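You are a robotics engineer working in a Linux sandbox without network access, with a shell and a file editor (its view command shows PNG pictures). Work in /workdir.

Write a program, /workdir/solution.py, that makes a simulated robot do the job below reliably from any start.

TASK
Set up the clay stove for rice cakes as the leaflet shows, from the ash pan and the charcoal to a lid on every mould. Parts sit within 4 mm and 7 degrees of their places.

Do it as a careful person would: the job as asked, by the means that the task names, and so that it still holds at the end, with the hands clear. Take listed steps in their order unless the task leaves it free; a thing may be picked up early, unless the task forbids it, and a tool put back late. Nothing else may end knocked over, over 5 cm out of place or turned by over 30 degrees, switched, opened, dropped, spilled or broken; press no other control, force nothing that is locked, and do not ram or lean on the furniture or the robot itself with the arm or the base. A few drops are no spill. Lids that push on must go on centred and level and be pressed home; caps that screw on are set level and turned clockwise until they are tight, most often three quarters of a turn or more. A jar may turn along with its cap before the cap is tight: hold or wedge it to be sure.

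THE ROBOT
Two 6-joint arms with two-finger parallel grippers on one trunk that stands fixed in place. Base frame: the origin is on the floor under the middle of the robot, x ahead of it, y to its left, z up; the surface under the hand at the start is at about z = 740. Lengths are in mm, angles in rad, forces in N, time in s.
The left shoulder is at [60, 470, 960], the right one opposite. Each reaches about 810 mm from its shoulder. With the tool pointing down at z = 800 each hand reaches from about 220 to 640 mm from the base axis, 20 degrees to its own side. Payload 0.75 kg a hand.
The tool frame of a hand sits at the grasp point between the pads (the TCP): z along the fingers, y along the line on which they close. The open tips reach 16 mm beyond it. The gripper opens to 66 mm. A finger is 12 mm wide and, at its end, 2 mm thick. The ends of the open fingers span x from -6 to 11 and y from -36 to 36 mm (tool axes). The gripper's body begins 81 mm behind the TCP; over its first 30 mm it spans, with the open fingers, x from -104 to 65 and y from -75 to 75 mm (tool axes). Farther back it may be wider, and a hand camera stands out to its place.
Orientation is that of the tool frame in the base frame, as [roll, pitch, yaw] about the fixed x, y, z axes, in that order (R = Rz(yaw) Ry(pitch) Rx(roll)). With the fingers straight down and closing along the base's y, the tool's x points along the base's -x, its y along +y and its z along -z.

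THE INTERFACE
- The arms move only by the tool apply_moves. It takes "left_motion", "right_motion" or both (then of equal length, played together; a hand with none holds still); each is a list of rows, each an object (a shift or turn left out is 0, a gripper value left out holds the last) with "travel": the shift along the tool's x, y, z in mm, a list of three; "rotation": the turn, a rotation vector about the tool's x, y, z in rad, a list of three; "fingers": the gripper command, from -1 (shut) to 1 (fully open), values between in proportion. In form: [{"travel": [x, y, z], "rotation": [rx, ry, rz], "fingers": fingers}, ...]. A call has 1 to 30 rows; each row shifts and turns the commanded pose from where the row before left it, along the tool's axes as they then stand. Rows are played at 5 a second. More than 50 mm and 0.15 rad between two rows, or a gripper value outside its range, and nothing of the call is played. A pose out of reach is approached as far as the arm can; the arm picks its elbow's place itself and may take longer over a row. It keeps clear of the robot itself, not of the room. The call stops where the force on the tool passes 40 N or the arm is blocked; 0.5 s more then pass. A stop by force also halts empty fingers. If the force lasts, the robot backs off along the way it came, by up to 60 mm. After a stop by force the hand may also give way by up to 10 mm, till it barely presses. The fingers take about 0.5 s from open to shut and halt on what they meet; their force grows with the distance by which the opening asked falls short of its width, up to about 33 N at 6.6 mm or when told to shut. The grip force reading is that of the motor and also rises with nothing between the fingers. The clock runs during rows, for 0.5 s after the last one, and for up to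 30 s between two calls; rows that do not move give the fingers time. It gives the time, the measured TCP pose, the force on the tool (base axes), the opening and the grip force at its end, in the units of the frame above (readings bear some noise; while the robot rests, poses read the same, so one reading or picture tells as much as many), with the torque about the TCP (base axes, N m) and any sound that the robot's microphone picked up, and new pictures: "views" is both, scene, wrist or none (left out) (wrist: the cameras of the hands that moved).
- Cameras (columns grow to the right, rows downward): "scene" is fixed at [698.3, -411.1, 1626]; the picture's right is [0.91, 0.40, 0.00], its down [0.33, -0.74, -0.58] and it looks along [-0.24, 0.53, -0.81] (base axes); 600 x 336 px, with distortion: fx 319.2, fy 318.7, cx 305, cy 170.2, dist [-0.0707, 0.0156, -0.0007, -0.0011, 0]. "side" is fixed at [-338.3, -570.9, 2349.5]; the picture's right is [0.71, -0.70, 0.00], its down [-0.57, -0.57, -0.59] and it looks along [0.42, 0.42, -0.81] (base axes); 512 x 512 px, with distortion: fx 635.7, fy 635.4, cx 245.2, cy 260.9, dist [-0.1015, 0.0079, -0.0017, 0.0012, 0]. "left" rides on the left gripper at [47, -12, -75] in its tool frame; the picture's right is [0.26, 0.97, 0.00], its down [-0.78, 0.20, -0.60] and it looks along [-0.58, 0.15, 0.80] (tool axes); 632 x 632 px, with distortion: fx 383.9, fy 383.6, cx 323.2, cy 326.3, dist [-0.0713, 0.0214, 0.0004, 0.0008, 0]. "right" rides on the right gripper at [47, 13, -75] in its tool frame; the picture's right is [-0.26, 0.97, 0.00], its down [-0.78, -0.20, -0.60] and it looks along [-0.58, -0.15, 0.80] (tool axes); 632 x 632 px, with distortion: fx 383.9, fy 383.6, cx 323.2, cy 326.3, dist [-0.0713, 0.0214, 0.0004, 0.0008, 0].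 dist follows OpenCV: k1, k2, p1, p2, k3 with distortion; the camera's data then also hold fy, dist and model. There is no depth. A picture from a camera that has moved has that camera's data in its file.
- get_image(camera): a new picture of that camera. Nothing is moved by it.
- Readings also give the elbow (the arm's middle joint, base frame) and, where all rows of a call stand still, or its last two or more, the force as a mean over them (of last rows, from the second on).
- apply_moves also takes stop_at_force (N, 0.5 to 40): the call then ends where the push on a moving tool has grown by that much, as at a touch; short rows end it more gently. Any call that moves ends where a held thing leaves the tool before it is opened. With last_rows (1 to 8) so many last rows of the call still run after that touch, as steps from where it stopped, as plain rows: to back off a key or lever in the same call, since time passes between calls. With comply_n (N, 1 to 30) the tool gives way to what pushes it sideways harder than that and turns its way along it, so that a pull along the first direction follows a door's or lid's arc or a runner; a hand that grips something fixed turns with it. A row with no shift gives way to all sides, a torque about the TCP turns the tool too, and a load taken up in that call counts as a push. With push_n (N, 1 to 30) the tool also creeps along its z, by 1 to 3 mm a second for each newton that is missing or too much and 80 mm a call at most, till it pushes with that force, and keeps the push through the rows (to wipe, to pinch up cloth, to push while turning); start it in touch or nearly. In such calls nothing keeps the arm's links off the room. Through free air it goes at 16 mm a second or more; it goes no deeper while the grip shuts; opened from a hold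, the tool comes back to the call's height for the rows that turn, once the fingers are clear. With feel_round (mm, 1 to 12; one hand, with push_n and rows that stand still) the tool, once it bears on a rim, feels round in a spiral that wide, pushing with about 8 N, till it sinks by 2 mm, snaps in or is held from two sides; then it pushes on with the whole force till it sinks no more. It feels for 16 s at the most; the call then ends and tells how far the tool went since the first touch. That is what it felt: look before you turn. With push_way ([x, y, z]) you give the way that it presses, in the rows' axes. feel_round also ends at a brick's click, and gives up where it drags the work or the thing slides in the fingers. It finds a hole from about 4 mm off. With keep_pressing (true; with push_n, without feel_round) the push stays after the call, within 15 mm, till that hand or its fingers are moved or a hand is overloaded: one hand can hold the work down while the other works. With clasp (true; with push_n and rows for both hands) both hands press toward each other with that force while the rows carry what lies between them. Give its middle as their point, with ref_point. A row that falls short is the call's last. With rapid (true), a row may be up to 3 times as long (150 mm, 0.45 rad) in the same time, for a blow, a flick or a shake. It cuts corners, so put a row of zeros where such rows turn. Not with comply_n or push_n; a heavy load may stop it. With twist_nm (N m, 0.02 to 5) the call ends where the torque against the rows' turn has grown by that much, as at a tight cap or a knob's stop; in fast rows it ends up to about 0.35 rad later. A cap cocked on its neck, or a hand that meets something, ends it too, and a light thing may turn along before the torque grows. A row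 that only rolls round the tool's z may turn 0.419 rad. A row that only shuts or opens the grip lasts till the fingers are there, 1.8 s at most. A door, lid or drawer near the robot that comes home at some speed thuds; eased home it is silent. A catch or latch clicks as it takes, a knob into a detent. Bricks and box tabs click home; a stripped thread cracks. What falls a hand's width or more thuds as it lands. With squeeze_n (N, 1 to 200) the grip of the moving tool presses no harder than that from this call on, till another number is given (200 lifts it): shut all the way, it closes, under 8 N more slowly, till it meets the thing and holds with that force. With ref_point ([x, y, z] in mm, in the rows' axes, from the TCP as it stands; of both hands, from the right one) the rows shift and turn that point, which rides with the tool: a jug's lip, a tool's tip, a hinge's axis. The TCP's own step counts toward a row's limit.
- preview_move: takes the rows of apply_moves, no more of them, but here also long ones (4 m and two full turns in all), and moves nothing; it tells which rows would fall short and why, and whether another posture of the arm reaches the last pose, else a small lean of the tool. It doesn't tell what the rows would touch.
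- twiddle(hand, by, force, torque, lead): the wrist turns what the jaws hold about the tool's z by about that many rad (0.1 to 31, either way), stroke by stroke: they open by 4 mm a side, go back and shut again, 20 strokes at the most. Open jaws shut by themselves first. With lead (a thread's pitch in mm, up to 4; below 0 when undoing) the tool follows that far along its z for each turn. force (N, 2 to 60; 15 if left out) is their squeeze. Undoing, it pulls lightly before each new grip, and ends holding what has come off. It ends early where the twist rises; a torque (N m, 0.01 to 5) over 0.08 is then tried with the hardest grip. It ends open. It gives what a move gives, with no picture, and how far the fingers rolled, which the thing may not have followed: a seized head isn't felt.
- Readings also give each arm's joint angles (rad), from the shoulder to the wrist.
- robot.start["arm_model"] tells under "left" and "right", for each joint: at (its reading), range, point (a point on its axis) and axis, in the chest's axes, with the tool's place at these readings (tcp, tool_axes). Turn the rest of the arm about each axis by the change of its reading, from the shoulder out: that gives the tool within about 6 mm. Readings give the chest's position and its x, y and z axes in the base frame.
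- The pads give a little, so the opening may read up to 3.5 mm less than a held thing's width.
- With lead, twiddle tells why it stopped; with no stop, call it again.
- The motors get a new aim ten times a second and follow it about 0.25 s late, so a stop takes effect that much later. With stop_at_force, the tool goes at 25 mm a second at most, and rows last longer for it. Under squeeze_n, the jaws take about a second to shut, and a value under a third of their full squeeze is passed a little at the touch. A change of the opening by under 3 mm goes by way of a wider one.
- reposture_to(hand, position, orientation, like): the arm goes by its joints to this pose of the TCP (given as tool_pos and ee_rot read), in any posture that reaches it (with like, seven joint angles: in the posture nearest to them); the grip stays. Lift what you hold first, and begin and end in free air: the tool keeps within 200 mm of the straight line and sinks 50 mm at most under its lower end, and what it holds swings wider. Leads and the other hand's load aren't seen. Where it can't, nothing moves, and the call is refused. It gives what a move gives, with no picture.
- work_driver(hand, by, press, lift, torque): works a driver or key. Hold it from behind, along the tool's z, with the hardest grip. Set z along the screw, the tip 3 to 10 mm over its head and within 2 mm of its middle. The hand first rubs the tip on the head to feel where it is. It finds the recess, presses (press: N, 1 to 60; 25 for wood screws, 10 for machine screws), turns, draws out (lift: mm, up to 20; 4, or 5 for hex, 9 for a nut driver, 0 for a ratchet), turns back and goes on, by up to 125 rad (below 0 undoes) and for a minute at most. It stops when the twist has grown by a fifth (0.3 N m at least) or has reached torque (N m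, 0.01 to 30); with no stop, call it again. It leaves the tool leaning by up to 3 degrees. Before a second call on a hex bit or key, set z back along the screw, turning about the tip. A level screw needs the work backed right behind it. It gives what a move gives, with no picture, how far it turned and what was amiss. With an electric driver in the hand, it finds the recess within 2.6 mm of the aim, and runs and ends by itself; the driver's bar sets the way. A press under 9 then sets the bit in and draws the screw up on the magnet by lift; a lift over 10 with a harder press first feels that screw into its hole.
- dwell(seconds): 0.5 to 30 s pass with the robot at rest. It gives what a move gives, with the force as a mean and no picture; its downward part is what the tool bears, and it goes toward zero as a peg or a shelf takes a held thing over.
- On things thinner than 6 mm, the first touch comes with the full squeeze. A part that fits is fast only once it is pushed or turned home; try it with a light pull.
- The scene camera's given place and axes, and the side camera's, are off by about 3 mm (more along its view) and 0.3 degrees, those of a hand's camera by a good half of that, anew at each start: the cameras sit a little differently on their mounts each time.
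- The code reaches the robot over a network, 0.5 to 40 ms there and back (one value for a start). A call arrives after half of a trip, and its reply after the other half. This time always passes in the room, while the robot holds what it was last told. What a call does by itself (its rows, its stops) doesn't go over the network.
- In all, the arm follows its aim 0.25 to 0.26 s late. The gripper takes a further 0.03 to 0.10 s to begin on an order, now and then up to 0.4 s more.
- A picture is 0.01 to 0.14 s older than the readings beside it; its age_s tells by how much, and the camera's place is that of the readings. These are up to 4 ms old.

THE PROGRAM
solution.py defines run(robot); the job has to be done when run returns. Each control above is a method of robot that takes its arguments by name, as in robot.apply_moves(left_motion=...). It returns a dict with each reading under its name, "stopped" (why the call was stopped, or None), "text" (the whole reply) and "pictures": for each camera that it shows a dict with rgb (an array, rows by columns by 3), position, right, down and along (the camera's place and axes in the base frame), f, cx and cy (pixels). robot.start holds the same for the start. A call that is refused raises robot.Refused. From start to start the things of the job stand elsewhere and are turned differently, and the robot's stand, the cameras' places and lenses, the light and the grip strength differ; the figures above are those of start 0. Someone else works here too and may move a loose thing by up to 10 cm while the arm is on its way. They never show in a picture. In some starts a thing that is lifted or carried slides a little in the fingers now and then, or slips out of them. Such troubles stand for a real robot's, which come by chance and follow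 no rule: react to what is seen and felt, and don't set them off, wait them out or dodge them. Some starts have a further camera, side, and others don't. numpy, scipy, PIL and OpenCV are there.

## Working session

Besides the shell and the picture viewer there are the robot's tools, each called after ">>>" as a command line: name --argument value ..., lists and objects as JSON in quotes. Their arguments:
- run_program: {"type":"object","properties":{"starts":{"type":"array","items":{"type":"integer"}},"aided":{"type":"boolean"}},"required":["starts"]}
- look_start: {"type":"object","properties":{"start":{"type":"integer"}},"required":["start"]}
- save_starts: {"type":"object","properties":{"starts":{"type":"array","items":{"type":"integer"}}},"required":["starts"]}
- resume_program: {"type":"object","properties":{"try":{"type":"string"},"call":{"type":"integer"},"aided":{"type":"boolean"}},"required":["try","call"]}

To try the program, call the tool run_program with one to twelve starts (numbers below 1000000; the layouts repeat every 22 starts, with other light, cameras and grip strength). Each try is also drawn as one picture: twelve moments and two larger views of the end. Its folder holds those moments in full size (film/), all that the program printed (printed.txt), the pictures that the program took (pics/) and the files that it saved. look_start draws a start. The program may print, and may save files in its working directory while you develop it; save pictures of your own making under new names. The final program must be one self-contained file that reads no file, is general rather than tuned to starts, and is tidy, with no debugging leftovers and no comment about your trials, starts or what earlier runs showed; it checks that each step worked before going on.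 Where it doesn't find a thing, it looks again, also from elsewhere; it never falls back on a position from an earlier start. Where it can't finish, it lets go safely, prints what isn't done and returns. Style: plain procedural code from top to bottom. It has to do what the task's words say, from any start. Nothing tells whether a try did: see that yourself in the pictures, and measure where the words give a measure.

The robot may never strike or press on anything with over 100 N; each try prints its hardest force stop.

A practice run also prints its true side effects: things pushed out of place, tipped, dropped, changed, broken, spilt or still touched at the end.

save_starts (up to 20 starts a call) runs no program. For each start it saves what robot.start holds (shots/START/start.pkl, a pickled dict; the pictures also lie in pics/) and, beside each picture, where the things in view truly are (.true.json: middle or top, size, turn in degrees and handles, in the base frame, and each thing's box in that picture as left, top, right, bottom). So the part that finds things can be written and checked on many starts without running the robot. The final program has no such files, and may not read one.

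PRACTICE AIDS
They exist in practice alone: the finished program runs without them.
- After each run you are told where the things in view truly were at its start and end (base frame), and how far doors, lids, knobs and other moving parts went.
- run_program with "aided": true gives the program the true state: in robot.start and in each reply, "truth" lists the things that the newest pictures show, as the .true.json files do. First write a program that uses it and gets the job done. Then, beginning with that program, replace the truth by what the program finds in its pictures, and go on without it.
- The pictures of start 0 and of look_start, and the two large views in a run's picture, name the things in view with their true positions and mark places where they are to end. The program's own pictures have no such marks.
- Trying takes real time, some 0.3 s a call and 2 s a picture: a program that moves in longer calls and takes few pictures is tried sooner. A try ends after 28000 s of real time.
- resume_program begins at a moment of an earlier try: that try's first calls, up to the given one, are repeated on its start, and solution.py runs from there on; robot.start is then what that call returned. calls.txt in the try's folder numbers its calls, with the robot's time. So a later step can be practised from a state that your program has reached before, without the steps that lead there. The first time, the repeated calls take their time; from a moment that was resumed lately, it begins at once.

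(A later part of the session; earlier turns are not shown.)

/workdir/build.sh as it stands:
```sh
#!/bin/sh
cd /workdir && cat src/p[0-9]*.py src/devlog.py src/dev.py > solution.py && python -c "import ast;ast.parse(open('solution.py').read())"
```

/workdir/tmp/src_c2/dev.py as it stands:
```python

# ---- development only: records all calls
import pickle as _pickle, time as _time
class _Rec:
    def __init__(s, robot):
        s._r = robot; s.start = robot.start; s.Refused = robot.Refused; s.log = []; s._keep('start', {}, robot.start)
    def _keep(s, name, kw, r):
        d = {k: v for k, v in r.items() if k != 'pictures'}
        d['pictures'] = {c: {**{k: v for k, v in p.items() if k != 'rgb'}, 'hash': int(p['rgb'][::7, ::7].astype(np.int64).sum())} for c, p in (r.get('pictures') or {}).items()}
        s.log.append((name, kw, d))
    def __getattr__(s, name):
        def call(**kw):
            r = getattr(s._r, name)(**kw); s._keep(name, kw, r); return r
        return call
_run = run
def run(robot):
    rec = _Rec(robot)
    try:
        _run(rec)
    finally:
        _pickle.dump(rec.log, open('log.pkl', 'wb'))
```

```bash
cd /workdir && sed -n 321,569p src/p4_work.py
```

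```text
                view = best_view(job, arm, carried(pose, [0, -110, 35]), distance, headings, (15, 25))
                options += [(view[0], view[1], arm, flip)] if view else []
        if not options:
            continue
        _, pose, arm, flip = easiest(options)
        view = look_from(job, arm, pose)
        pose = inv(camera(arm)) @ upright(stove.pose, flip)
        score = match(view, np.r_[JAMBS, LINTEL], pose)
        log('door', flip, round(score, 2))
        if stove.seen is view and in_sight(view, JAMBS, pose).mean() > 0.7 and not 0.25 < score < 0.4:
            if (score > 0.3) == bool(flip):
                turn_half_round(job, stove)
            return
    raise Trouble("the stove's opening was not found")


def pan_drawn(out, rise=0, side=0, skew=0):
    """The pan's pose from its home, for a row of its way. Its handle goes up as it comes out."""
    dip = 2 * DEG * np.clip((out - 15) / 50, 0, 1)
    return frame(PAN_NOSE + [side, -out, rise], rot_z(skew * DEG) @ rot_x(-dip)) @ frame(-PAN_NOSE)


def pan_way(job, arm, kind, hold, target, *ignored):
    """The effort of sliding the pan home along its own axis, or None. A nearly straight wrist steers badly."""
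    poses = [target @ pan_drawn(*row) for row in PAN_WAY[[0, 2, 10, 15, 16, 18]]]
    outline = np.vstack([carried(pose, np.vstack(HULLS['pan'])) for pose in poses])
    if gaps(outline, rings_besides(job, stove_of(job), *ignored)).min() < 0:
        return None
    straight = 150 * max(0.45 - joints_for(arm, poses[1] @ hold, 1)[4], 0)
    return easiest([(straight + effort(arm, [pose @ hold for pose in poses[:2] + poses[3::2]], 24, rings_besides(job, *ignored)), 0.0)])


def pans_lane(stove_pose):
    """Points that the pan and the hand pass on their way into the stove."""
    hand = carried(pinch(*HANDLING['pan'].holds[0][:2], 28 * DEG), np.vstack([HAND_BODY, finger_points(24)]))
    points = np.vstack(HULLS['pan'] + [hand])
    return np.vstack([carried(stove_pose @ PAN_HOME @ pan_drawn(*row), points) for row in PAN_WAY[[2, 10, 15, 16, 17]]])


def in_pans_way(job, stove_pose):
    lane = pans_lane(stove_pose)
    return [thing for thing in job.things if thing.kind not in ('stove', 'pan') and gaps(lane, solids_of([thing])).min() < 12]


def turn_wanted(job):
    """The turn of the stove after which the pan can be slid in with room to spare, best the way of the last turn."""
    stove, pan = stove_of(job), parts(job, 'pan')[0]
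    arm, turns = nearer_arm(job, place(pan)), np.arange(-180, 180, 5) * DEG
    efforts = np.full(len(turns), np.inf)
    for i, turn in enumerate(turns):
        pose = upright(stove.pose, turn)
        crowd, lane = in_pans_way(job, pose), pans_lane(pose)
        clearing = sum(10 + 0.3 * max(RADIUS[thing.kind] - norm(lane - spot(thing), axis=1).min(), 0) for thing in crowd)
        for tilt in TILTS[3:5]:
            found = pan_way(job, arm, 'pan', pinch(*HANDLING['pan'].holds[0][:2], tilt), pose @ PAN_HOME, pan, *crowd)
            efforts[i] = min(efforts[i], found[0] + tilt / DEG + clearing) if found else efforts[i]
    options = [(efforts[len(turns) // 2] - 15, 0.0)]
    for spread in (0, 1, 2):
        worst = np.max([np.roll(efforts, step) for step in range(-spread, spread + 1)], 0)
        options += zip(worst + 20 * (2 - spread) + (0.15 + 0.5 * (turns * job.last_turn < 0)) * np.abs(turns) / DEG, turns)
    if not easiest(options):
        raise Trouble('there is no room to slide the pan in')
    log('turn wanted', np.round(np.array(easiest(options)) / [1, DEG]), 'now', np.round(options[0][0] + 15), 'door', round(bearing(-stove.pose[:3, 1]) / DEG))
    return easiest(options)[1]


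def crampedness(job, shift):
    """How hard the small parts round the stove are to fetch, were the stove shifted so and full of lids."""
    stove = stove_of(job)
    pose = shifted(stove.pose, shift)
    total = 2 * max(norm(pose[:3, 3] - job.stove_home) - 42, 0) + 3 * max(135 - gaps(pose[None, :3, 3] + 5 * UP, rings_besides(job, stove))[0], 0)
    for thing in parts(job, 'mould') + parts(job, 'lid'):
        if norm(spot(thing) - job.stove_home) < (340 if spot(thing)[0] > job.stove_home[0] + 60 else 240):
            alone = Record(arms=job.arms, things=[imagined('stove', pose), imagined('all lids', pose)])
            total += min([cost for cost, _ in islice(ways_to_take(alone, thing, TILTS[::2], True), 4)] + [200])
    return total


def stove_goal(job):
    """The spot, within 4 cm of where the stove stands, at which it is least in the way."""
    shifts = [np.zeros(3)] + [length * way(angle * DEG) for length in (20, 38) for angle in (90, 135, 180)]
    return spot(stove_of(job)) + min(shifts, key=lambda shift: crampedness(job, shift) + 0.3 * norm(shift))


def rim_places(job):
    """The directions from the stove's middle in which its rim can be pinched, clear of the notches."""
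    return [stove_of(job).pose[:3, :3] @ way(angle) for angle in ROUND if abs(np.sin(angle)) > 0.3]


def turning_strokes(job, by):
    """The strokes that turn the stove by an angle, each with a cost for where it takes the stove."""
    stove, strokes = stove_of(job), []
    for out in rim_places(job):
        steps = [spun(np.eye(4), spot(stove) - DRAG_PIVOT * out, by * share) for share in eased(int(abs(by) / (3.5 * DEG)) + 2)]
        after = carried(steps[-1], spot(stove))
        astray = norm(after - job.stove_goal) + max(after[0] - job.stove_home[0] - 15, 0)
        strokes.append((astray + 2 * max(150 - gaps(after[None] + 5 * UP, rings_besides(job, stove))[0], 0), out, steps))
    return strokes


def pulling_strokes(job, shift):
    """The strokes that shift the stove, best by the rim that leads."""
    steps = [frame(shift * (1 + 4 / norm(shift)) * share) for share in eased(int(norm(shift) / 8) + 2)]
    return [(100 * norm(out - shift / norm(shift)), out, steps) for out in rim_places(job) if abs(out @ shift) > 0.8 * norm(shift)]


def drag_stove(job, strokes, insist=False):
    """Pinches the stove's rim and drags it by the easiest of these strokes. To insist is to add what the soft arm gave."""
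    stove, options = stove_of(job), []
    rings = rings_besides(job, stove)
    for cost, out, steps in strokes:
        for arm in job.arms:
            for side in (-1, 1):
                for tilt in (0, 15 * DEG):
                    start = pinch(spot(stove) + 120 * out + 118 * UP, bearing(out) + side * np.pi / 2, tilt)
                    poses = [backed_off(start, 50), start, steps[len(steps) // 2] @ start, steps[-1] @ start]
                    options.append((cost + effort(arm, poses, 36, rings) + 15 * arm.parked + tilt / DEG, arm, inv(stove.pose) @ start, steps))
    if not easiest(options):
        raise Trouble("the stove's rim is out of reach")
    _, arm, hold, steps = easiest(options)
    before = stove.pose
    check_stove(job, look_from(job, arm, within_reach(arm, backed_off(stove.pose @ hold, 110))))
    stove = stove_of(job)
    if norm(spot(stove) - before[:3, 3]) > 15:
        raise Trouble('the stove has moved')
    start = stove.pose @ hold
    move(job, arm, line(tool(arm), backed_off(start, 16), 30), opening=36)
    settle(job, arm, backed_off(start, 16), 2.0)
    move(job, arm, line(tool(arm), start, 8), touching=True)
    grip(job, arm, 0)
    stove.misses = 1
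    if not 7 < arm.opening < 30:
        raise Trouble("the fingers missed the stove's rim")
    start = tool(arm)
    end = steps[-1] @ start
    if follow(job, arm, [step @ start for step in steps], touching=True) and insist:
        follow(job, arm, line(end, shifted(end, -miss(arm, end) * [1, 1, 0]), 8), touching=True)
    stove.pose = on_table(tool(arm) @ inv(start) @ stove.pose)
    loosen(job, stove, 10, 6 * DEG)
    play(job, arm, [resting_command(arm)])
    grip(job, arm, 40)
    move(job, arm, line(tool(arm), within_reach(arm, shifted(tool(arm), 50 * UP)), 20))
    take_stock(job)
    log('drag', np.round(step_of(steps[-1])[5] / DEG), 'turned', np.round(step_of(stove_of(job).pose @ inv(before))[5] / DEG, 1), 'shift', np.round((stove_of(job).pose - before)[:2, 3]), 'planned', np.round((steps[-1] @ before - before)[:2, 3]), 'from home', np.round(spot(stove_of(job)) - job.stove_home)[:2], 'goal', np.round(job.stove_goal - job.stove_home)[:2])


def make_way_for_pan(job):
    """Turns the stove's opening toward free table, pulls it out of the arms' way, and clears its opening."""
    for _ in range(10):
        turn, shift = turn_wanted(job), (job.stove_goal - spot(stove_of(job))) * [1, 1, 0]
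        if turn:
            job.last_turn = turn
            drag_stove(job, turning_strokes(job, turn / np.ceil(abs(turn) / (36 * DEG)) + DRAG_LAG * np.sign(turn)))
        elif job.pulls < 3 and norm(shift) > 10 and crampedness(job, np.zeros(3)) > crampedness(job, shift) + 15:
            job.pulls += 1
            drag_stove(job, pulling_strokes(job, shift), insist=True)
        else:
            break
    lane = pans_lane(stove_of(job).pose)
    for thing in in_pans_way(job, stove_of(job).pose):
        best = plan_clearing(job, thing, lambda pose: gaps(lane, solids_of([imagined(thing.kind, pose)])).min() > 18)
        if best:
            shift_part(job, best[1])


def check_doorway(job, plan):
    """Looks from where the hand will hold the pan, and makes sure that the jambs are where the map has them."""
    check_stove(job, look_from(job, plan.arm, plan.target @ pan_drawn(*PAN_WAY[0]) @ plan.hold))
    log('rehearse', job, plan.arm)
    stove = stove_of(job)
    jambs = stove.found.on_edge[np.isin(stove.found.edges[:, 0], JAMBS[:, 0])]
    if jambs.sum() < 0.4 * len(jambs):
        loosen(job, stove, 3, 8 * DEG)
        stove.misses = 1
        take_stock(job)
        find_doorway(job)
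        raise Trouble("the stove's opening is not where it was seen")
    if norm(carried(stove.pose, PAN_HOME[:3, 3]) - plan.target[:3, 3]) > 15:
        raise Trouble('the stove has moved')


def pan_nose(job, arm):
    """Where the nose of the held pan is: its distance from home, its height over the sill and its shift to the side."""
    side, along, rise = carried(inv(upright(stove_of(job).pose) @ PAN_HOME) @ tool(arm) @ arm.grasp, PAN_NOSE) - PAN_NOSE
    return np.array([-along, rise, side])


def in_doorway(job, arm):
    out, rise, side = pan_nose(job, arm)
    return out < 120 and abs(rise) < 15 and abs(side) < 30


def leave_pan(job, arm):
    """Lets go of the pan in the stove, draws the hand back and looks. The pan's place counts only if the stove shows too."""
    thing = let_go(job, arm, stove_of(job))
    loosen(job, stove_of(job), 3, 2 * DEG)
    out = shifted(tool(arm), -45 * tool(arm)[:3, 2])
    move(job, arm, line(tool(arm), out, 15), touching=True)
    move(job, arm, line(out, backed_off(out, 50), 30), picture=True, opening=OPEN)
    view = look(job, arm)
    if stove_of(job).seen is not view:
        stove_of(job).misses, thing.seen = 1, None
    return thing


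def enter_doorway(job, arm, pose_at, offset):
    """Aims the pan at the doorway by sight and feeds its nose in. Tells whether it went in."""
    carry(job, arm, line(tool(arm), pose_at(PAN_DOWN[2]), 10))
    for _ in range(3):
        for i, row in enumerate(PAN_AIM + offset):
            (carry if i else move)(job, arm, [pose_at(row)])
            log('  nose', np.round(pan_nose(job, arm), 1))
        if (np.abs(pan_nose(job, arm) - row[:3]) < [5, 1.3, 2.5]).all():
            break
    check_stove(job)
    for rows, slack in ((PAN_CORNER, 6.5), (PAN_STRAIGHTEN, 7)):
        move(job, arm, [pose_at(row) for row in rows + offset], touching=True)
        log('  in', offset, np.round(pan_nose(job, arm), 1), job.reply[arm.name + '_force'])
        if pan_nose(job, arm)[0] > rows[-1, 0] + slack:
            loosen(job, stove_of(job), 3, 1.5 * DEG)
            return False
    return True


def slide_in(job, plan, seat):
    """Brings the held pan to the doorway and slides it home. Where it is held up, it aims anew."""
    arm = plan.arm

    def pose_at(row):
        return seat_pose(job, seat) @ pan_drawn(*row) @ inv(arm.grasp)

    if not plan.thing.base:
        look_from(job, arm, pose_at(PAN_DOWN[0]))
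        check_level(job, arm)
        check_stove(job)
        move(job, arm, line(tool(arm), pose_at(PAN_DOWN[1]), 14))
    for higher, aside in ((0, 0), (0, 0), (-1.5, 0), (0, 2.5), (0, -2.5), (1.5, 0), (-3, 0), (3, 0), (None, None)):
        if pan_nose(job, arm)[0] < 95:
            break
        if in_doorway(job, arm):
            move(job, arm, line(tool(arm), shifted(tool(arm), (pan_nose(job, arm)[0] - 128) * seat_pose(job, seat)[:3, 1]), 10), touching=True)
        if higher is None:
            raise Trouble('the pan did not go into the opening')
        if enter_doorway(job, arm, pose_at, np.array([0, higher, aside, 0])):
            break
    start = pan_nose(job, arm)[0]
    move(job, arm, [pose_at([start - (start + 5) * share]) for share in eased(int(start / 12) + 2)], touching=True)
    log('  home', np.round(pan_nose(job, arm), 1), job.reply[arm.name + '_force'])
    return leave_pan(job, arm)
```

```bash
cd /workdir && cat src/p5_main.py src/devlog.py src/dev.py tmp/exp_mode.py tmp/exp_drop.py
```

```text
# ---------------------------------------------------------------- the job

def list_seats():
    """The places to fill, in the leaflet's order. Each lies on the stove or on the part in another."""
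    def seat(kind, under, pose, entry, play=0.0):
        return Record(kind=kind, under=under, pose=pose, entry=entry, play=play, part=None, searches=0)

    plate = seat('plate', None, frame(LEVEL['plate'] * UP), 15)
    moulds = [seat('mould', plate, frame(hole + (LEVEL['mould'] - LEVEL['plate']) * UP), 16, 0.8) for hole in HOLES]
    lids = [seat('lid', mould, frame((LEVEL['lid'] - LEVEL['mould']) * UP), 10, 1.5) for mould in moulds]
    return [seat('pan', None, PAN_HOME, 0), seat('basket', None, frame(LEVEL['basket'] * UP), 13), plate] + moulds + lids


def seat_pose(job, seat):
    return upright(place(seat.under.part if seat.under else stove_of(job))) @ seat.pose


def astray(job, point):
    """How far a point is, sideways, from where the nearest mould stands when all is centred."""
    return min(((point - hole) * [1, 1, 0] for hole in carried(upright(stove_of(job).pose), HOLES)), key=norm)


def aim_at(job, seat):
    """The seat's pose, moved within its play so as to make up for the parts below."""
    pose = seat_pose(job, seat)
    off = astray(job, pose[:3, 3])
    return shifted(pose, -off * min(0.6, seat.play / (norm(off) + 1e-9)))


def misfit(job, thing, seat):
    """How far the part is from its seat, as a share of the 4 mm and 7 degrees allowed.

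    The plate is judged at its holes, as their places depend on its turn. The doorway guides the pan,
    so its depth counts most.
    """
    off = inv(seat_pose(job, seat)) @ place(thing)
    turn = 0 if is_round(thing.kind) else wrap(bearing(off[:3, 0]), np.pi)
    shift = norm(off[:3, 3] * ([0.4, 0.8, 0.4] if thing.kind == 'pan' else [1, 1, 0.7])) + 67 * abs(turn) * (thing.kind == 'plate')
    if seat.under:
        shift = max(shift, norm(astray(job, spot(thing))))
    log('  sits', thing.kind, np.round(off[:3, 3], 1), 'astray %.1f' % norm(astray(job, spot(thing))), 'lean', round(lean_of(off) / DEG, 1), 'turn', round(turn / DEG, 1), job, thing.seen and thing.seen.arm, thing)
    return max(shift / 4, max(abs(turn), lean_of(off)) / (7 * DEG))


def claim(job, seat, allowed):
    """Gives the seat to a part that was seen to sit in it, if there is one."""
    for thing in parts(job, seat.kind):
        if thing.base and thing.seen and not thing.seated and not thing.misses and misfit(job, thing, seat) < allowed:
            seat.part, thing.seated = thing, True
            return True
    return False


def plan_relay(job, seat, thing, tilts, drop):
    """A plan that brings a part to a spot from which an arm can take it on to the seat, or None."""
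    target, ways, options = seat_pose(job, seat), fetches(job, thing), []
    if not ways:
        return None
    shoulders = easiest(ways)[1].arm.shoulder, nearer_arm(job, target).shoulder
    spots = free_spots(job, thing.kind, lambda point: sum(norm(point - shoulder) ** 4 for shoulder in shoulders), thing)
    for pose in [on_table(target @ pan_drawn(135))] * (seat.kind == 'pan') + spots:
        first, moved = len(options) < 4 and plan_move(job, ways, pose), imagined(thing.kind, pose)
        then = supposing(job, thing, moved)
        onward = first and plan_move(then, ways_to_take(then, moved, tilts, False), target, drop)
        options += [(first[0] + 2 * onward[0], first[1])] if onward else []
    return easiest(options)


def plan_unblocking(job, thing):
    """A plan that moves the nearest small part that can be moved away from this one, or None."""
    others = [other for other in parts(job, 'mould') + parts(job, 'lid') if other is not thing and not other.base]
    for other in sorted(others, key=lambda other: norm(spot(other) - spot(thing))):
        best = norm(spot(other) - spot(thing)) < 200 and plan_clearing(job, other, lambda pose: norm(pose[:3, 3] - spot(thing)) > 220)
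        if best:
            return best
    return None


def nearer_arm(job, pose):
    return min(job.arms, key=lambda arm: norm(arm.shoulder - pose[:3, 3]))


def choose(job, seat):
    """A plan for the seat, and whether it leads right there.

    If none does, a part is first moved on the table. Only where that fails too are the margins round the hand cut.
    """
    drop, target = pan_way if seat.kind == 'pan' else best_drop, seat_pose(job, seat)
    tilts = TILTS[3:7] if seat.kind == 'pan' else TILTS[:6]
    loose = sorted((thing for thing in parts(job, seat.kind) if not thing.seated),
                   key=lambda thing: norm(spot(thing) - nearer_arm(job, target).shoulder) - 1000 * bool(thing.base))
    planners = (lambda thing: plan_move(job, ways_to_take(job, thing, tilts, False), target, drop),
                lambda thing: plan_relay(job, seat, thing, tilts, drop), lambda thing: plan_unblocking(job, thing))
    for daring in (0, 4, 9):
        for arm in job.arms:
            arm.daring = daring
        for planner in planners:
            best = next(filter(None, map(planner, loose)), None)
            if best:
                return best[1], planner is planners[0]
    raise Trouble(f'no arm can bring a {seat.kind} to its place')


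def try_to_fill(job, seat, allowed):
    take_stock(job)
    if claim(job, seat, allowed):
        return
    if all(thing.seated for thing in parts(job, seat.kind)):
        survey(job, [seat.kind])
    if all(thing.seated for thing in parts(job, seat.kind)):
        seat.searches += 1
        raise Trouble(f'no loose {seat.kind} was found')
    if seat.kind == 'pan' and not any(thing.base for thing in job.things):
        make_way_for_pan(job)
    plan, direct = choose(job, seat)
    if not direct:
        return shift_part(job, plan)
    if seat.kind == 'pan' and not plan.thing.base:
        check_doorway(job, plan)
    take(job, plan)
    thing = (slide_in if seat.kind == 'pan' else set_in)(job, plan, seat)
    thing.misses = int(not thing.seen)
    take_stock(job)
    claim(job, seat, allowed)


def attempt(job, step, *details):
    """Does a step, after clearing up what the one before left undone. Tells whether it went through."""
    try:
        if job.troubled:
            recover(job)
        job.troubled = False
        step(job, *details)
    except (Trouble, job.robot.Refused) as trouble:
        print(trouble)
        job.troubled = True
    return not job.troubled


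def fill(job, seat):
    """Works at a seat until a part is seen to sit in it, asking less of it at each try."""
    job.kind = seat.kind
    for allowed in np.linspace(0.42 if seat.kind == 'plate' else 0.7, 0.9, 10):
        if not seat.part and seat.searches < 2:
            attempt(job, try_to_fill, seat, allowed)
    note_covers(job)
    return bool(seat.part)


def note_covers(job):
    """Marks the seated parts that others hide."""
    for seat in job.seats:
        above = [other for other in job.seats if other.under is seat or (seat.kind, other.kind) == ('basket', 'plate')]
        if seat.part:
            seat.part.covered = bool(above) and all(other.part for other in above)


def inspect(job, kind):
    """Looks afresh at the seated parts of a kind, and frees the seats of those that do not sit well."""
    seats = [seat for seat in job.seats if seat.kind == kind and seat.part and not seat.part.covered]
    for seat in seats:
        seat.part.seen = None
        loosen(job, seat.part, 2, 1.5 * DEG)
    for distance in (230, 280, 200):
        unseen = [seat.part for seat in seats if not seat.part.seen]
        if unseen and kind == 'pan':
            look_for(job, unseen[0], distance)
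        elif unseen:
            look_at(job, np.mean([spot(thing) for thing in unseen], 0), distance)
    for seat in seats:
        if not seat.part.seen or misfit(job, seat.part, seat) > 0.9:
            print(f'a {kind} does not sit well')
            seat.part.seated, seat.part.misses, seat.part = False, int(not seat.part.seen), None
    note_covers(job)


def find_parts(job):
    survey(job, COUNT)
    if not parts(job, 'stove'):
        raise Trouble('the stove was not found')
    job.stove_home = spot(stove_of(job)).copy()
    for arm in job.arms:
        arm.leaflet = job.stove_home[:2] + [150, 15]
    for thing in [thing for thing in job.things if leaflet_gap(job.arms[0], spot(thing)[None]) < 0]:
        forget(job, thing)
    survey(job, COUNT)
    job.field = cv2.convexHull(np.float32([spot(thing) + RADIUS[thing.kind] * way(a) for thing in job.things for a in ROUND])[:, :2].copy())
    find_doorway(job)
    job.stove_goal = stove_goal(job)


def set_up(job):
    """Fills the seats kind by kind, and inspects the moulds, the lids and at last the pan again."""
    for kind, inspected in (('pan', []), ('basket', []), ('plate', []), ('mould', ['mould']), ('lid', ['lid']), ('pan', ['pan'])):
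        seats = [seat for seat in job.seats if seat.kind == kind]
        for _ in range(3):
            if not all(seat.part or fill(job, seat) for seat in seats):
                return
            if inspected:
                attempt(job, inspect, kind)
            if all(seat.part for seat in seats):
                break
        else:
            return


def withdraw(job):
    for arm in job.arms:
        go(job, arm, PARKED[arm.name])
        arm.parked = True


def run(robot):
    job = Record(robot=robot, arms=[new_arm('left'), new_arm('right')], things=[], seats=list_seats(), kind=None,
                 troubled=False, last_turn=0.0, pulls=0, doubt=np.diag(np.tile(ERROR_SPREAD, 2) ** 2))
    note(job, robot.start)
    for arm in job.arms:
        arm.command = ideal_joints(arm, read_pose(job, arm))
        take_view(job, arm)
    if any(attempt(job, find_parts) for _ in range(3)):
        set_up(job)
    finish(job)


def finish(job):
    """Takes the hands clear and tells what is not done. A part that cannot be set down is let go low over what is below."""
    if not any(attempt(job, withdraw) for _ in range(3)):
        for arm in job.arms:
            if arm.held:
                rows = [{'travel': (read_pose(job, arm)[:3, :3].T @ [0, 0, -10]).tolist()}] * 30
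                note(job, job.robot.apply_moves(**{arm.name + '_motion': rows}, stop_at_force=12))
                arm.command, arm.held = ideal_joints(arm, read_pose(job, arm)), None
            grip(job, arm, OPEN)
            lift_clear(job, arm)
    undone = [seat.kind for seat in job.seats if not seat.part]
    print('Not done: ' + ', '.join(f'{undone.count(kind)} {kind}' for kind in COUNT if kind in undone) if undone else 'The stove is set up.')

# ---- development log
_lines = []
def log(*words):
    out = []; job = next((w for w in words if hasattr(w, 'things')), None)
    for w in words:
        if w is job or w is None: continue
        if hasattr(w, 'shoulder'):
            out.append(w.name[0].upper() + ' t%d' % round(np.arccos(min(1, -tool(w)[2, 2])) / DEG))
            if w.held: out.append('%s %s op %.1f' % (np.round(step_of(w.plan.hold @ w.grasp) / [1, 1, 1, DEG, DEG, DEG], 1), 'S%.2f' % w.held.found.support if w.held.seen is w.view else 'UNSEEN', w.opening))
            out.append('[' + ' '.join(t.kind[:2] + '%d' % (100 * t.found.support) for t in job.things if t.seen is w.view and (t.base or t.kind == 'stove')) + ']')
            out.append('miss:' + ','.join(t.kind for t in job.things if t.misses) if any(t.misses for t in job.things) else '')
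        elif hasattr(w, 'heading'): out.append('%s %s %s clock %d' % (w.thing.kind, np.round(spot(w.thing)).astype(int), 'S%.2f' % w.thing.found.support if w.thing.seen is w.arm.view else 'UNSEEN', job.reply['clock']))
        elif hasattr(w, 'kind'): out.append('S%.2f' % w.found.support if w.seen else 'UNSEEN')
        else: out.append(str(w))
    _emit(' '.join(o for o in out if o))
_emit = print

# ---- development only: records all calls
import pickle as _pickle, copy as _copy, os as _os
np.set_printoptions(suppress=True, linewidth=200)
class _Rec:
    def __init__(s, robot):
        s._r = robot; s.start = robot.start; s.Refused = robot.Refused; s.log = []; s.states = {}; s._keep('start', {}, robot.start)
    def _keep(s, name, kw, r):
        d = {k: v for k, v in r.items() if k != 'pictures'}
        d['pictures'] = {c: {**{k: v for k, v in p.items() if k != 'rgb'}, 'hash': int(p['rgb'][::7, ::7].astype(np.int64).sum())} for c, p in (r.get('pictures') or {}).items()}
        s.log.append((name, kw, d))
    def __getattr__(s, name):
        def call(**kw):
            r = getattr(s._r, name)(**kw); s._keep(name, kw, r); return r
        return call
def _emit(text):
    open('dev.txt', 'a').write('%d %s\n' % (len(_rec.log) - 1, text))
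_print = print
def print(*words):
    _emit('!! ' + ' '.join(map(str, words))); _print(*words)
class _Pick(_pickle.Pickler):
    def persistent_id(s, o):
        return 'x' if o is _rec or (isinstance(o, Record) and (hasattr(o, 'layers') or hasattr(o, 'on_edge'))) or (isinstance(o, dict) and 'pictures' in o) else None
class _Unpick(_pickle.Unpickler):
    def persistent_load(s, p): return None
_try_to_fill = try_to_fill
def try_to_fill(job, seat, *a):
    import io
    f = io.BytesIO(); _Pick(f).dump(job); _rec.states[len(_rec.log) - 1] = f.getvalue()
    _try_to_fill(job, seat, *a)
_run = run
def run(robot):
    global _rec
    _rec = _Rec(robot)
    try:
        if robot.start['clock'] > 1:
            job = _Unpick(open('/workdir/tmp/resume.pkl', 'rb')).load(); job.robot = _rec; note(job, robot.start)
            _rec.states[0] = open('/workdir/tmp/resume.pkl', 'rb').read()
            set_up(job); finish(job)
        else:
            _run(_rec)
    finally:
        _pickle.dump(_rec.log, open('log.pkl', 'wb')); _pickle.dump(_rec.states, open('states.pkl', 'wb'))
        _print('clock', _rec.log[-1][2]['clock'], 'calls', len(_rec.log))

# ---- development only: experiments chosen in tmp/exp_mode.py
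if _os.path.exists('/workdir/tmp/exp_mode.py'):
    exec(open('/workdir/tmp/exp_mode.py').read())
exec(open('/workdir/tmp/exp_drop.py').read())
def set_up(job):
    rng = np.random.default_rng(int(abs(job.robot.start['left_tool_pos'][0] * 10 + job.robot.start['right_tool_pos'][1] * 1000)))
    _drop.at = rng.uniform(60, 200)
    if not fill(job, job.seats[2]): return
    job.seats[0].part = job.seats[1].part = Record(covered=True)
    for seat in job.seats[3:]:
        if seat.under and not seat.under.part: continue
        if job.reply['clock'] > 1300: break
        _drop.at = rng.uniform(20, 200) if rng.random() < 0.6 else None
        seat.searches = 1
        if not fill(job, seat): print('GAVE UP', seat.kind, _odd(job))
# lets a carried part go at a chosen distance from the stove's axis
_drop = Record(job=None, at=None, rng=None)
_send = send
def send(job, arm, rows, views='none'):
    if _drop.at is not None and arm.held and len(rows) > 7:
        pose, axis = tool(arm), spot(stove_of(job))[:2]
        for k, row in enumerate(rows):
            pose = pose @ nudge(np.r_[row.get('travel', [0, 0, 0]), row.get('rotation', [0, 0, 0])])
            if norm((pose @ arm.grasp)[:2, 3] - axis) < _drop.at and k > 1:
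                rows = [dict(r) for r in (rows + [{}] * 5)[:k + 5]]
                rows[k + 1]["fingers"] = min(1, (arm.plan.width + 14) / 33 - 1)
                note(job, job.robot.apply_moves(**{arm.name + '_motion': rows[:30]}, views='none'))
                note(job, job.robot.apply_moves(**{arm.name + '_motion': [{'fingers': -1}]}, views='none'))
                arm.adrift, arm.command = True, resting_command(arm)
                _emit(f'INJECTED drop of {arm.held.kind} wanted {round(_drop.at)} {_odd(job)}')
                _drop.at = None
                job.reply['stopped'] = 'the held thing left the tool'
                return False
    return _send(job, arm, rows, views)
def _odd(job):
    T = job.reply.get('truth') or []
    st = spot(stove_of(job))
    return [(t['name'].split()[-1], np.round(np.array(t['centre']) - st).astype(int).tolist(), int(t['tilt'])) for t in T
            if t['tilt'] > 1 or (t['centre'][2] > 800 and t['name'] != 'clay stove' and norm(astray(job, np.array(t['centre'], float))) > 12)]

def print(*words):
    _emit('!! ' + ' '.join(map(str, words)))
```

```bash
cd /workdir && mv tmp/exp_mode.py tmp/exp_mode_drops.py && rm -rf tmp/src_021 && cp -r src tmp/src_021 && ./build.sh && df -h /workdir | tail -1 && du -sh runs && free -m | head -2 && cat tmp/chk.py tmp/slips.py
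```

```text
/dev/vda        252G  2.9G   79G   4% /
1.3G	runs
               total        used        free      shared  buff/cache   available
Mem:            3984         358        3595          13         258        3626
# end state against the truth, and the troubles, for the runs with a given number
import sys,glob,pickle,re,numpy as np
for d in sorted(sum((glob.glob(f'/workdir/runs/{a}*') for a in sys.argv[1:]),[]),key=lambda d:(d.split('_')[0],int(d.split('start')[-1]))):
    try: L=pickle.load(open(d+'/log.pkl','rb'))
    except Exception: print(d,'no log'); continue
    T=[e[2]['truth'] for e in L if e[2].get('truth')]
    txt=open(d+'/dev.txt').read().split('\n'); tr=[l[:70] for l in txt if '!!' in l and 'set up' not in l]
    out=''
    if T:
        T=T[-1]; st=[t for t in T if t['name']=='clay stove']; pl=[t for t in T if t['name']=='mould plate']
        if st and pl:
            st,pl=st[0],pl[0]; c=np.array(st['centre'][:2]); a=np.radians(st['yaw']); R=np.array([[np.cos(a),np.sin(a)],[-np.sin(a),np.cos(a)]])
            H=np.array([[0,0]]+[67.8*np.array([np.cos(x),np.sin(x)]) for x in np.radians(30+60*np.arange(6))]); E={}
            for t in T:
                p=R@(t['centre'][:2]-c); n=t['name'].split()[-1]
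                e={'pan':np.hypot(p[0],p[1]+74.3),'basket':np.hypot(*p),'plate':np.hypot(*p)}.get(n,np.linalg.norm(H-p,axis=1).min())
                if n!='stove': E.setdefault(n,[]).append((round(float(e),1),t['tilt']))
            out=' '.join(f'{n} {max(v)[0]}/{max(x[1] for x in v)}' for n,v in E.items())+' dyaw %d'%((pl['yaw']-st['yaw']+90)%180-90)
    ins=[l for l in txt if '  in [' in l]
    print(d.split('/')[-1],'L%d'%(int(d.split('start')[-1])%22),int(L[-1][2]['clock']),'s',out,'| in',len(ins),'| takes',sum(' take ' in l for l in txt),'|',tr[:4],len(tr))
# where slipped things were before and after
import sys,glob,pickle,re,numpy as np
for d in sorted(sum((glob.glob(f'/workdir/runs/{a}*') for a in sys.argv[1:]),[])):
    try: txt=open(d+'/dev.txt').read().split('\n')
    except Exception: continue
    hits=[int(l.split()[0]) for l in txt if 'left the tool' in l or 'slipped' in l]
    if not hits: continue
    L=pickle.load(open(d+'/log.pkl','rb'))
    for c in hits:
        def state(i):
            return L[i][2].get('truth') or []
        a,b=state(c-1),state(min(c+3,len(L)-1))
        st=[t for t in b if t['name']=='clay stove']
        mv=[t for t in b if not any(t['name']==u['name'] and np.linalg.norm(np.subtract(t['centre'],u['centre']))<4 for u in a)]
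        was=[t for t in a if not any(t['name']==u['name'] and np.linalg.norm(np.subtract(t['centre'],u['centre']))<4 for u in b)]
        h='left' if 'left_motion' in L[c][1] else 'right'
        print(d.split('/')[-1],c,'tool',L[c][2][h+'_tool_pos'],'stove',st and st[0]['centre'],'| was',[(t['name'],t['centre']) for t in was][:3],'| now',[(t['name'],t['centre'],t['tilt']) for t in mv][:3], '|', [l[l.find('!!'):][:40] for l in txt if l][-1])
```

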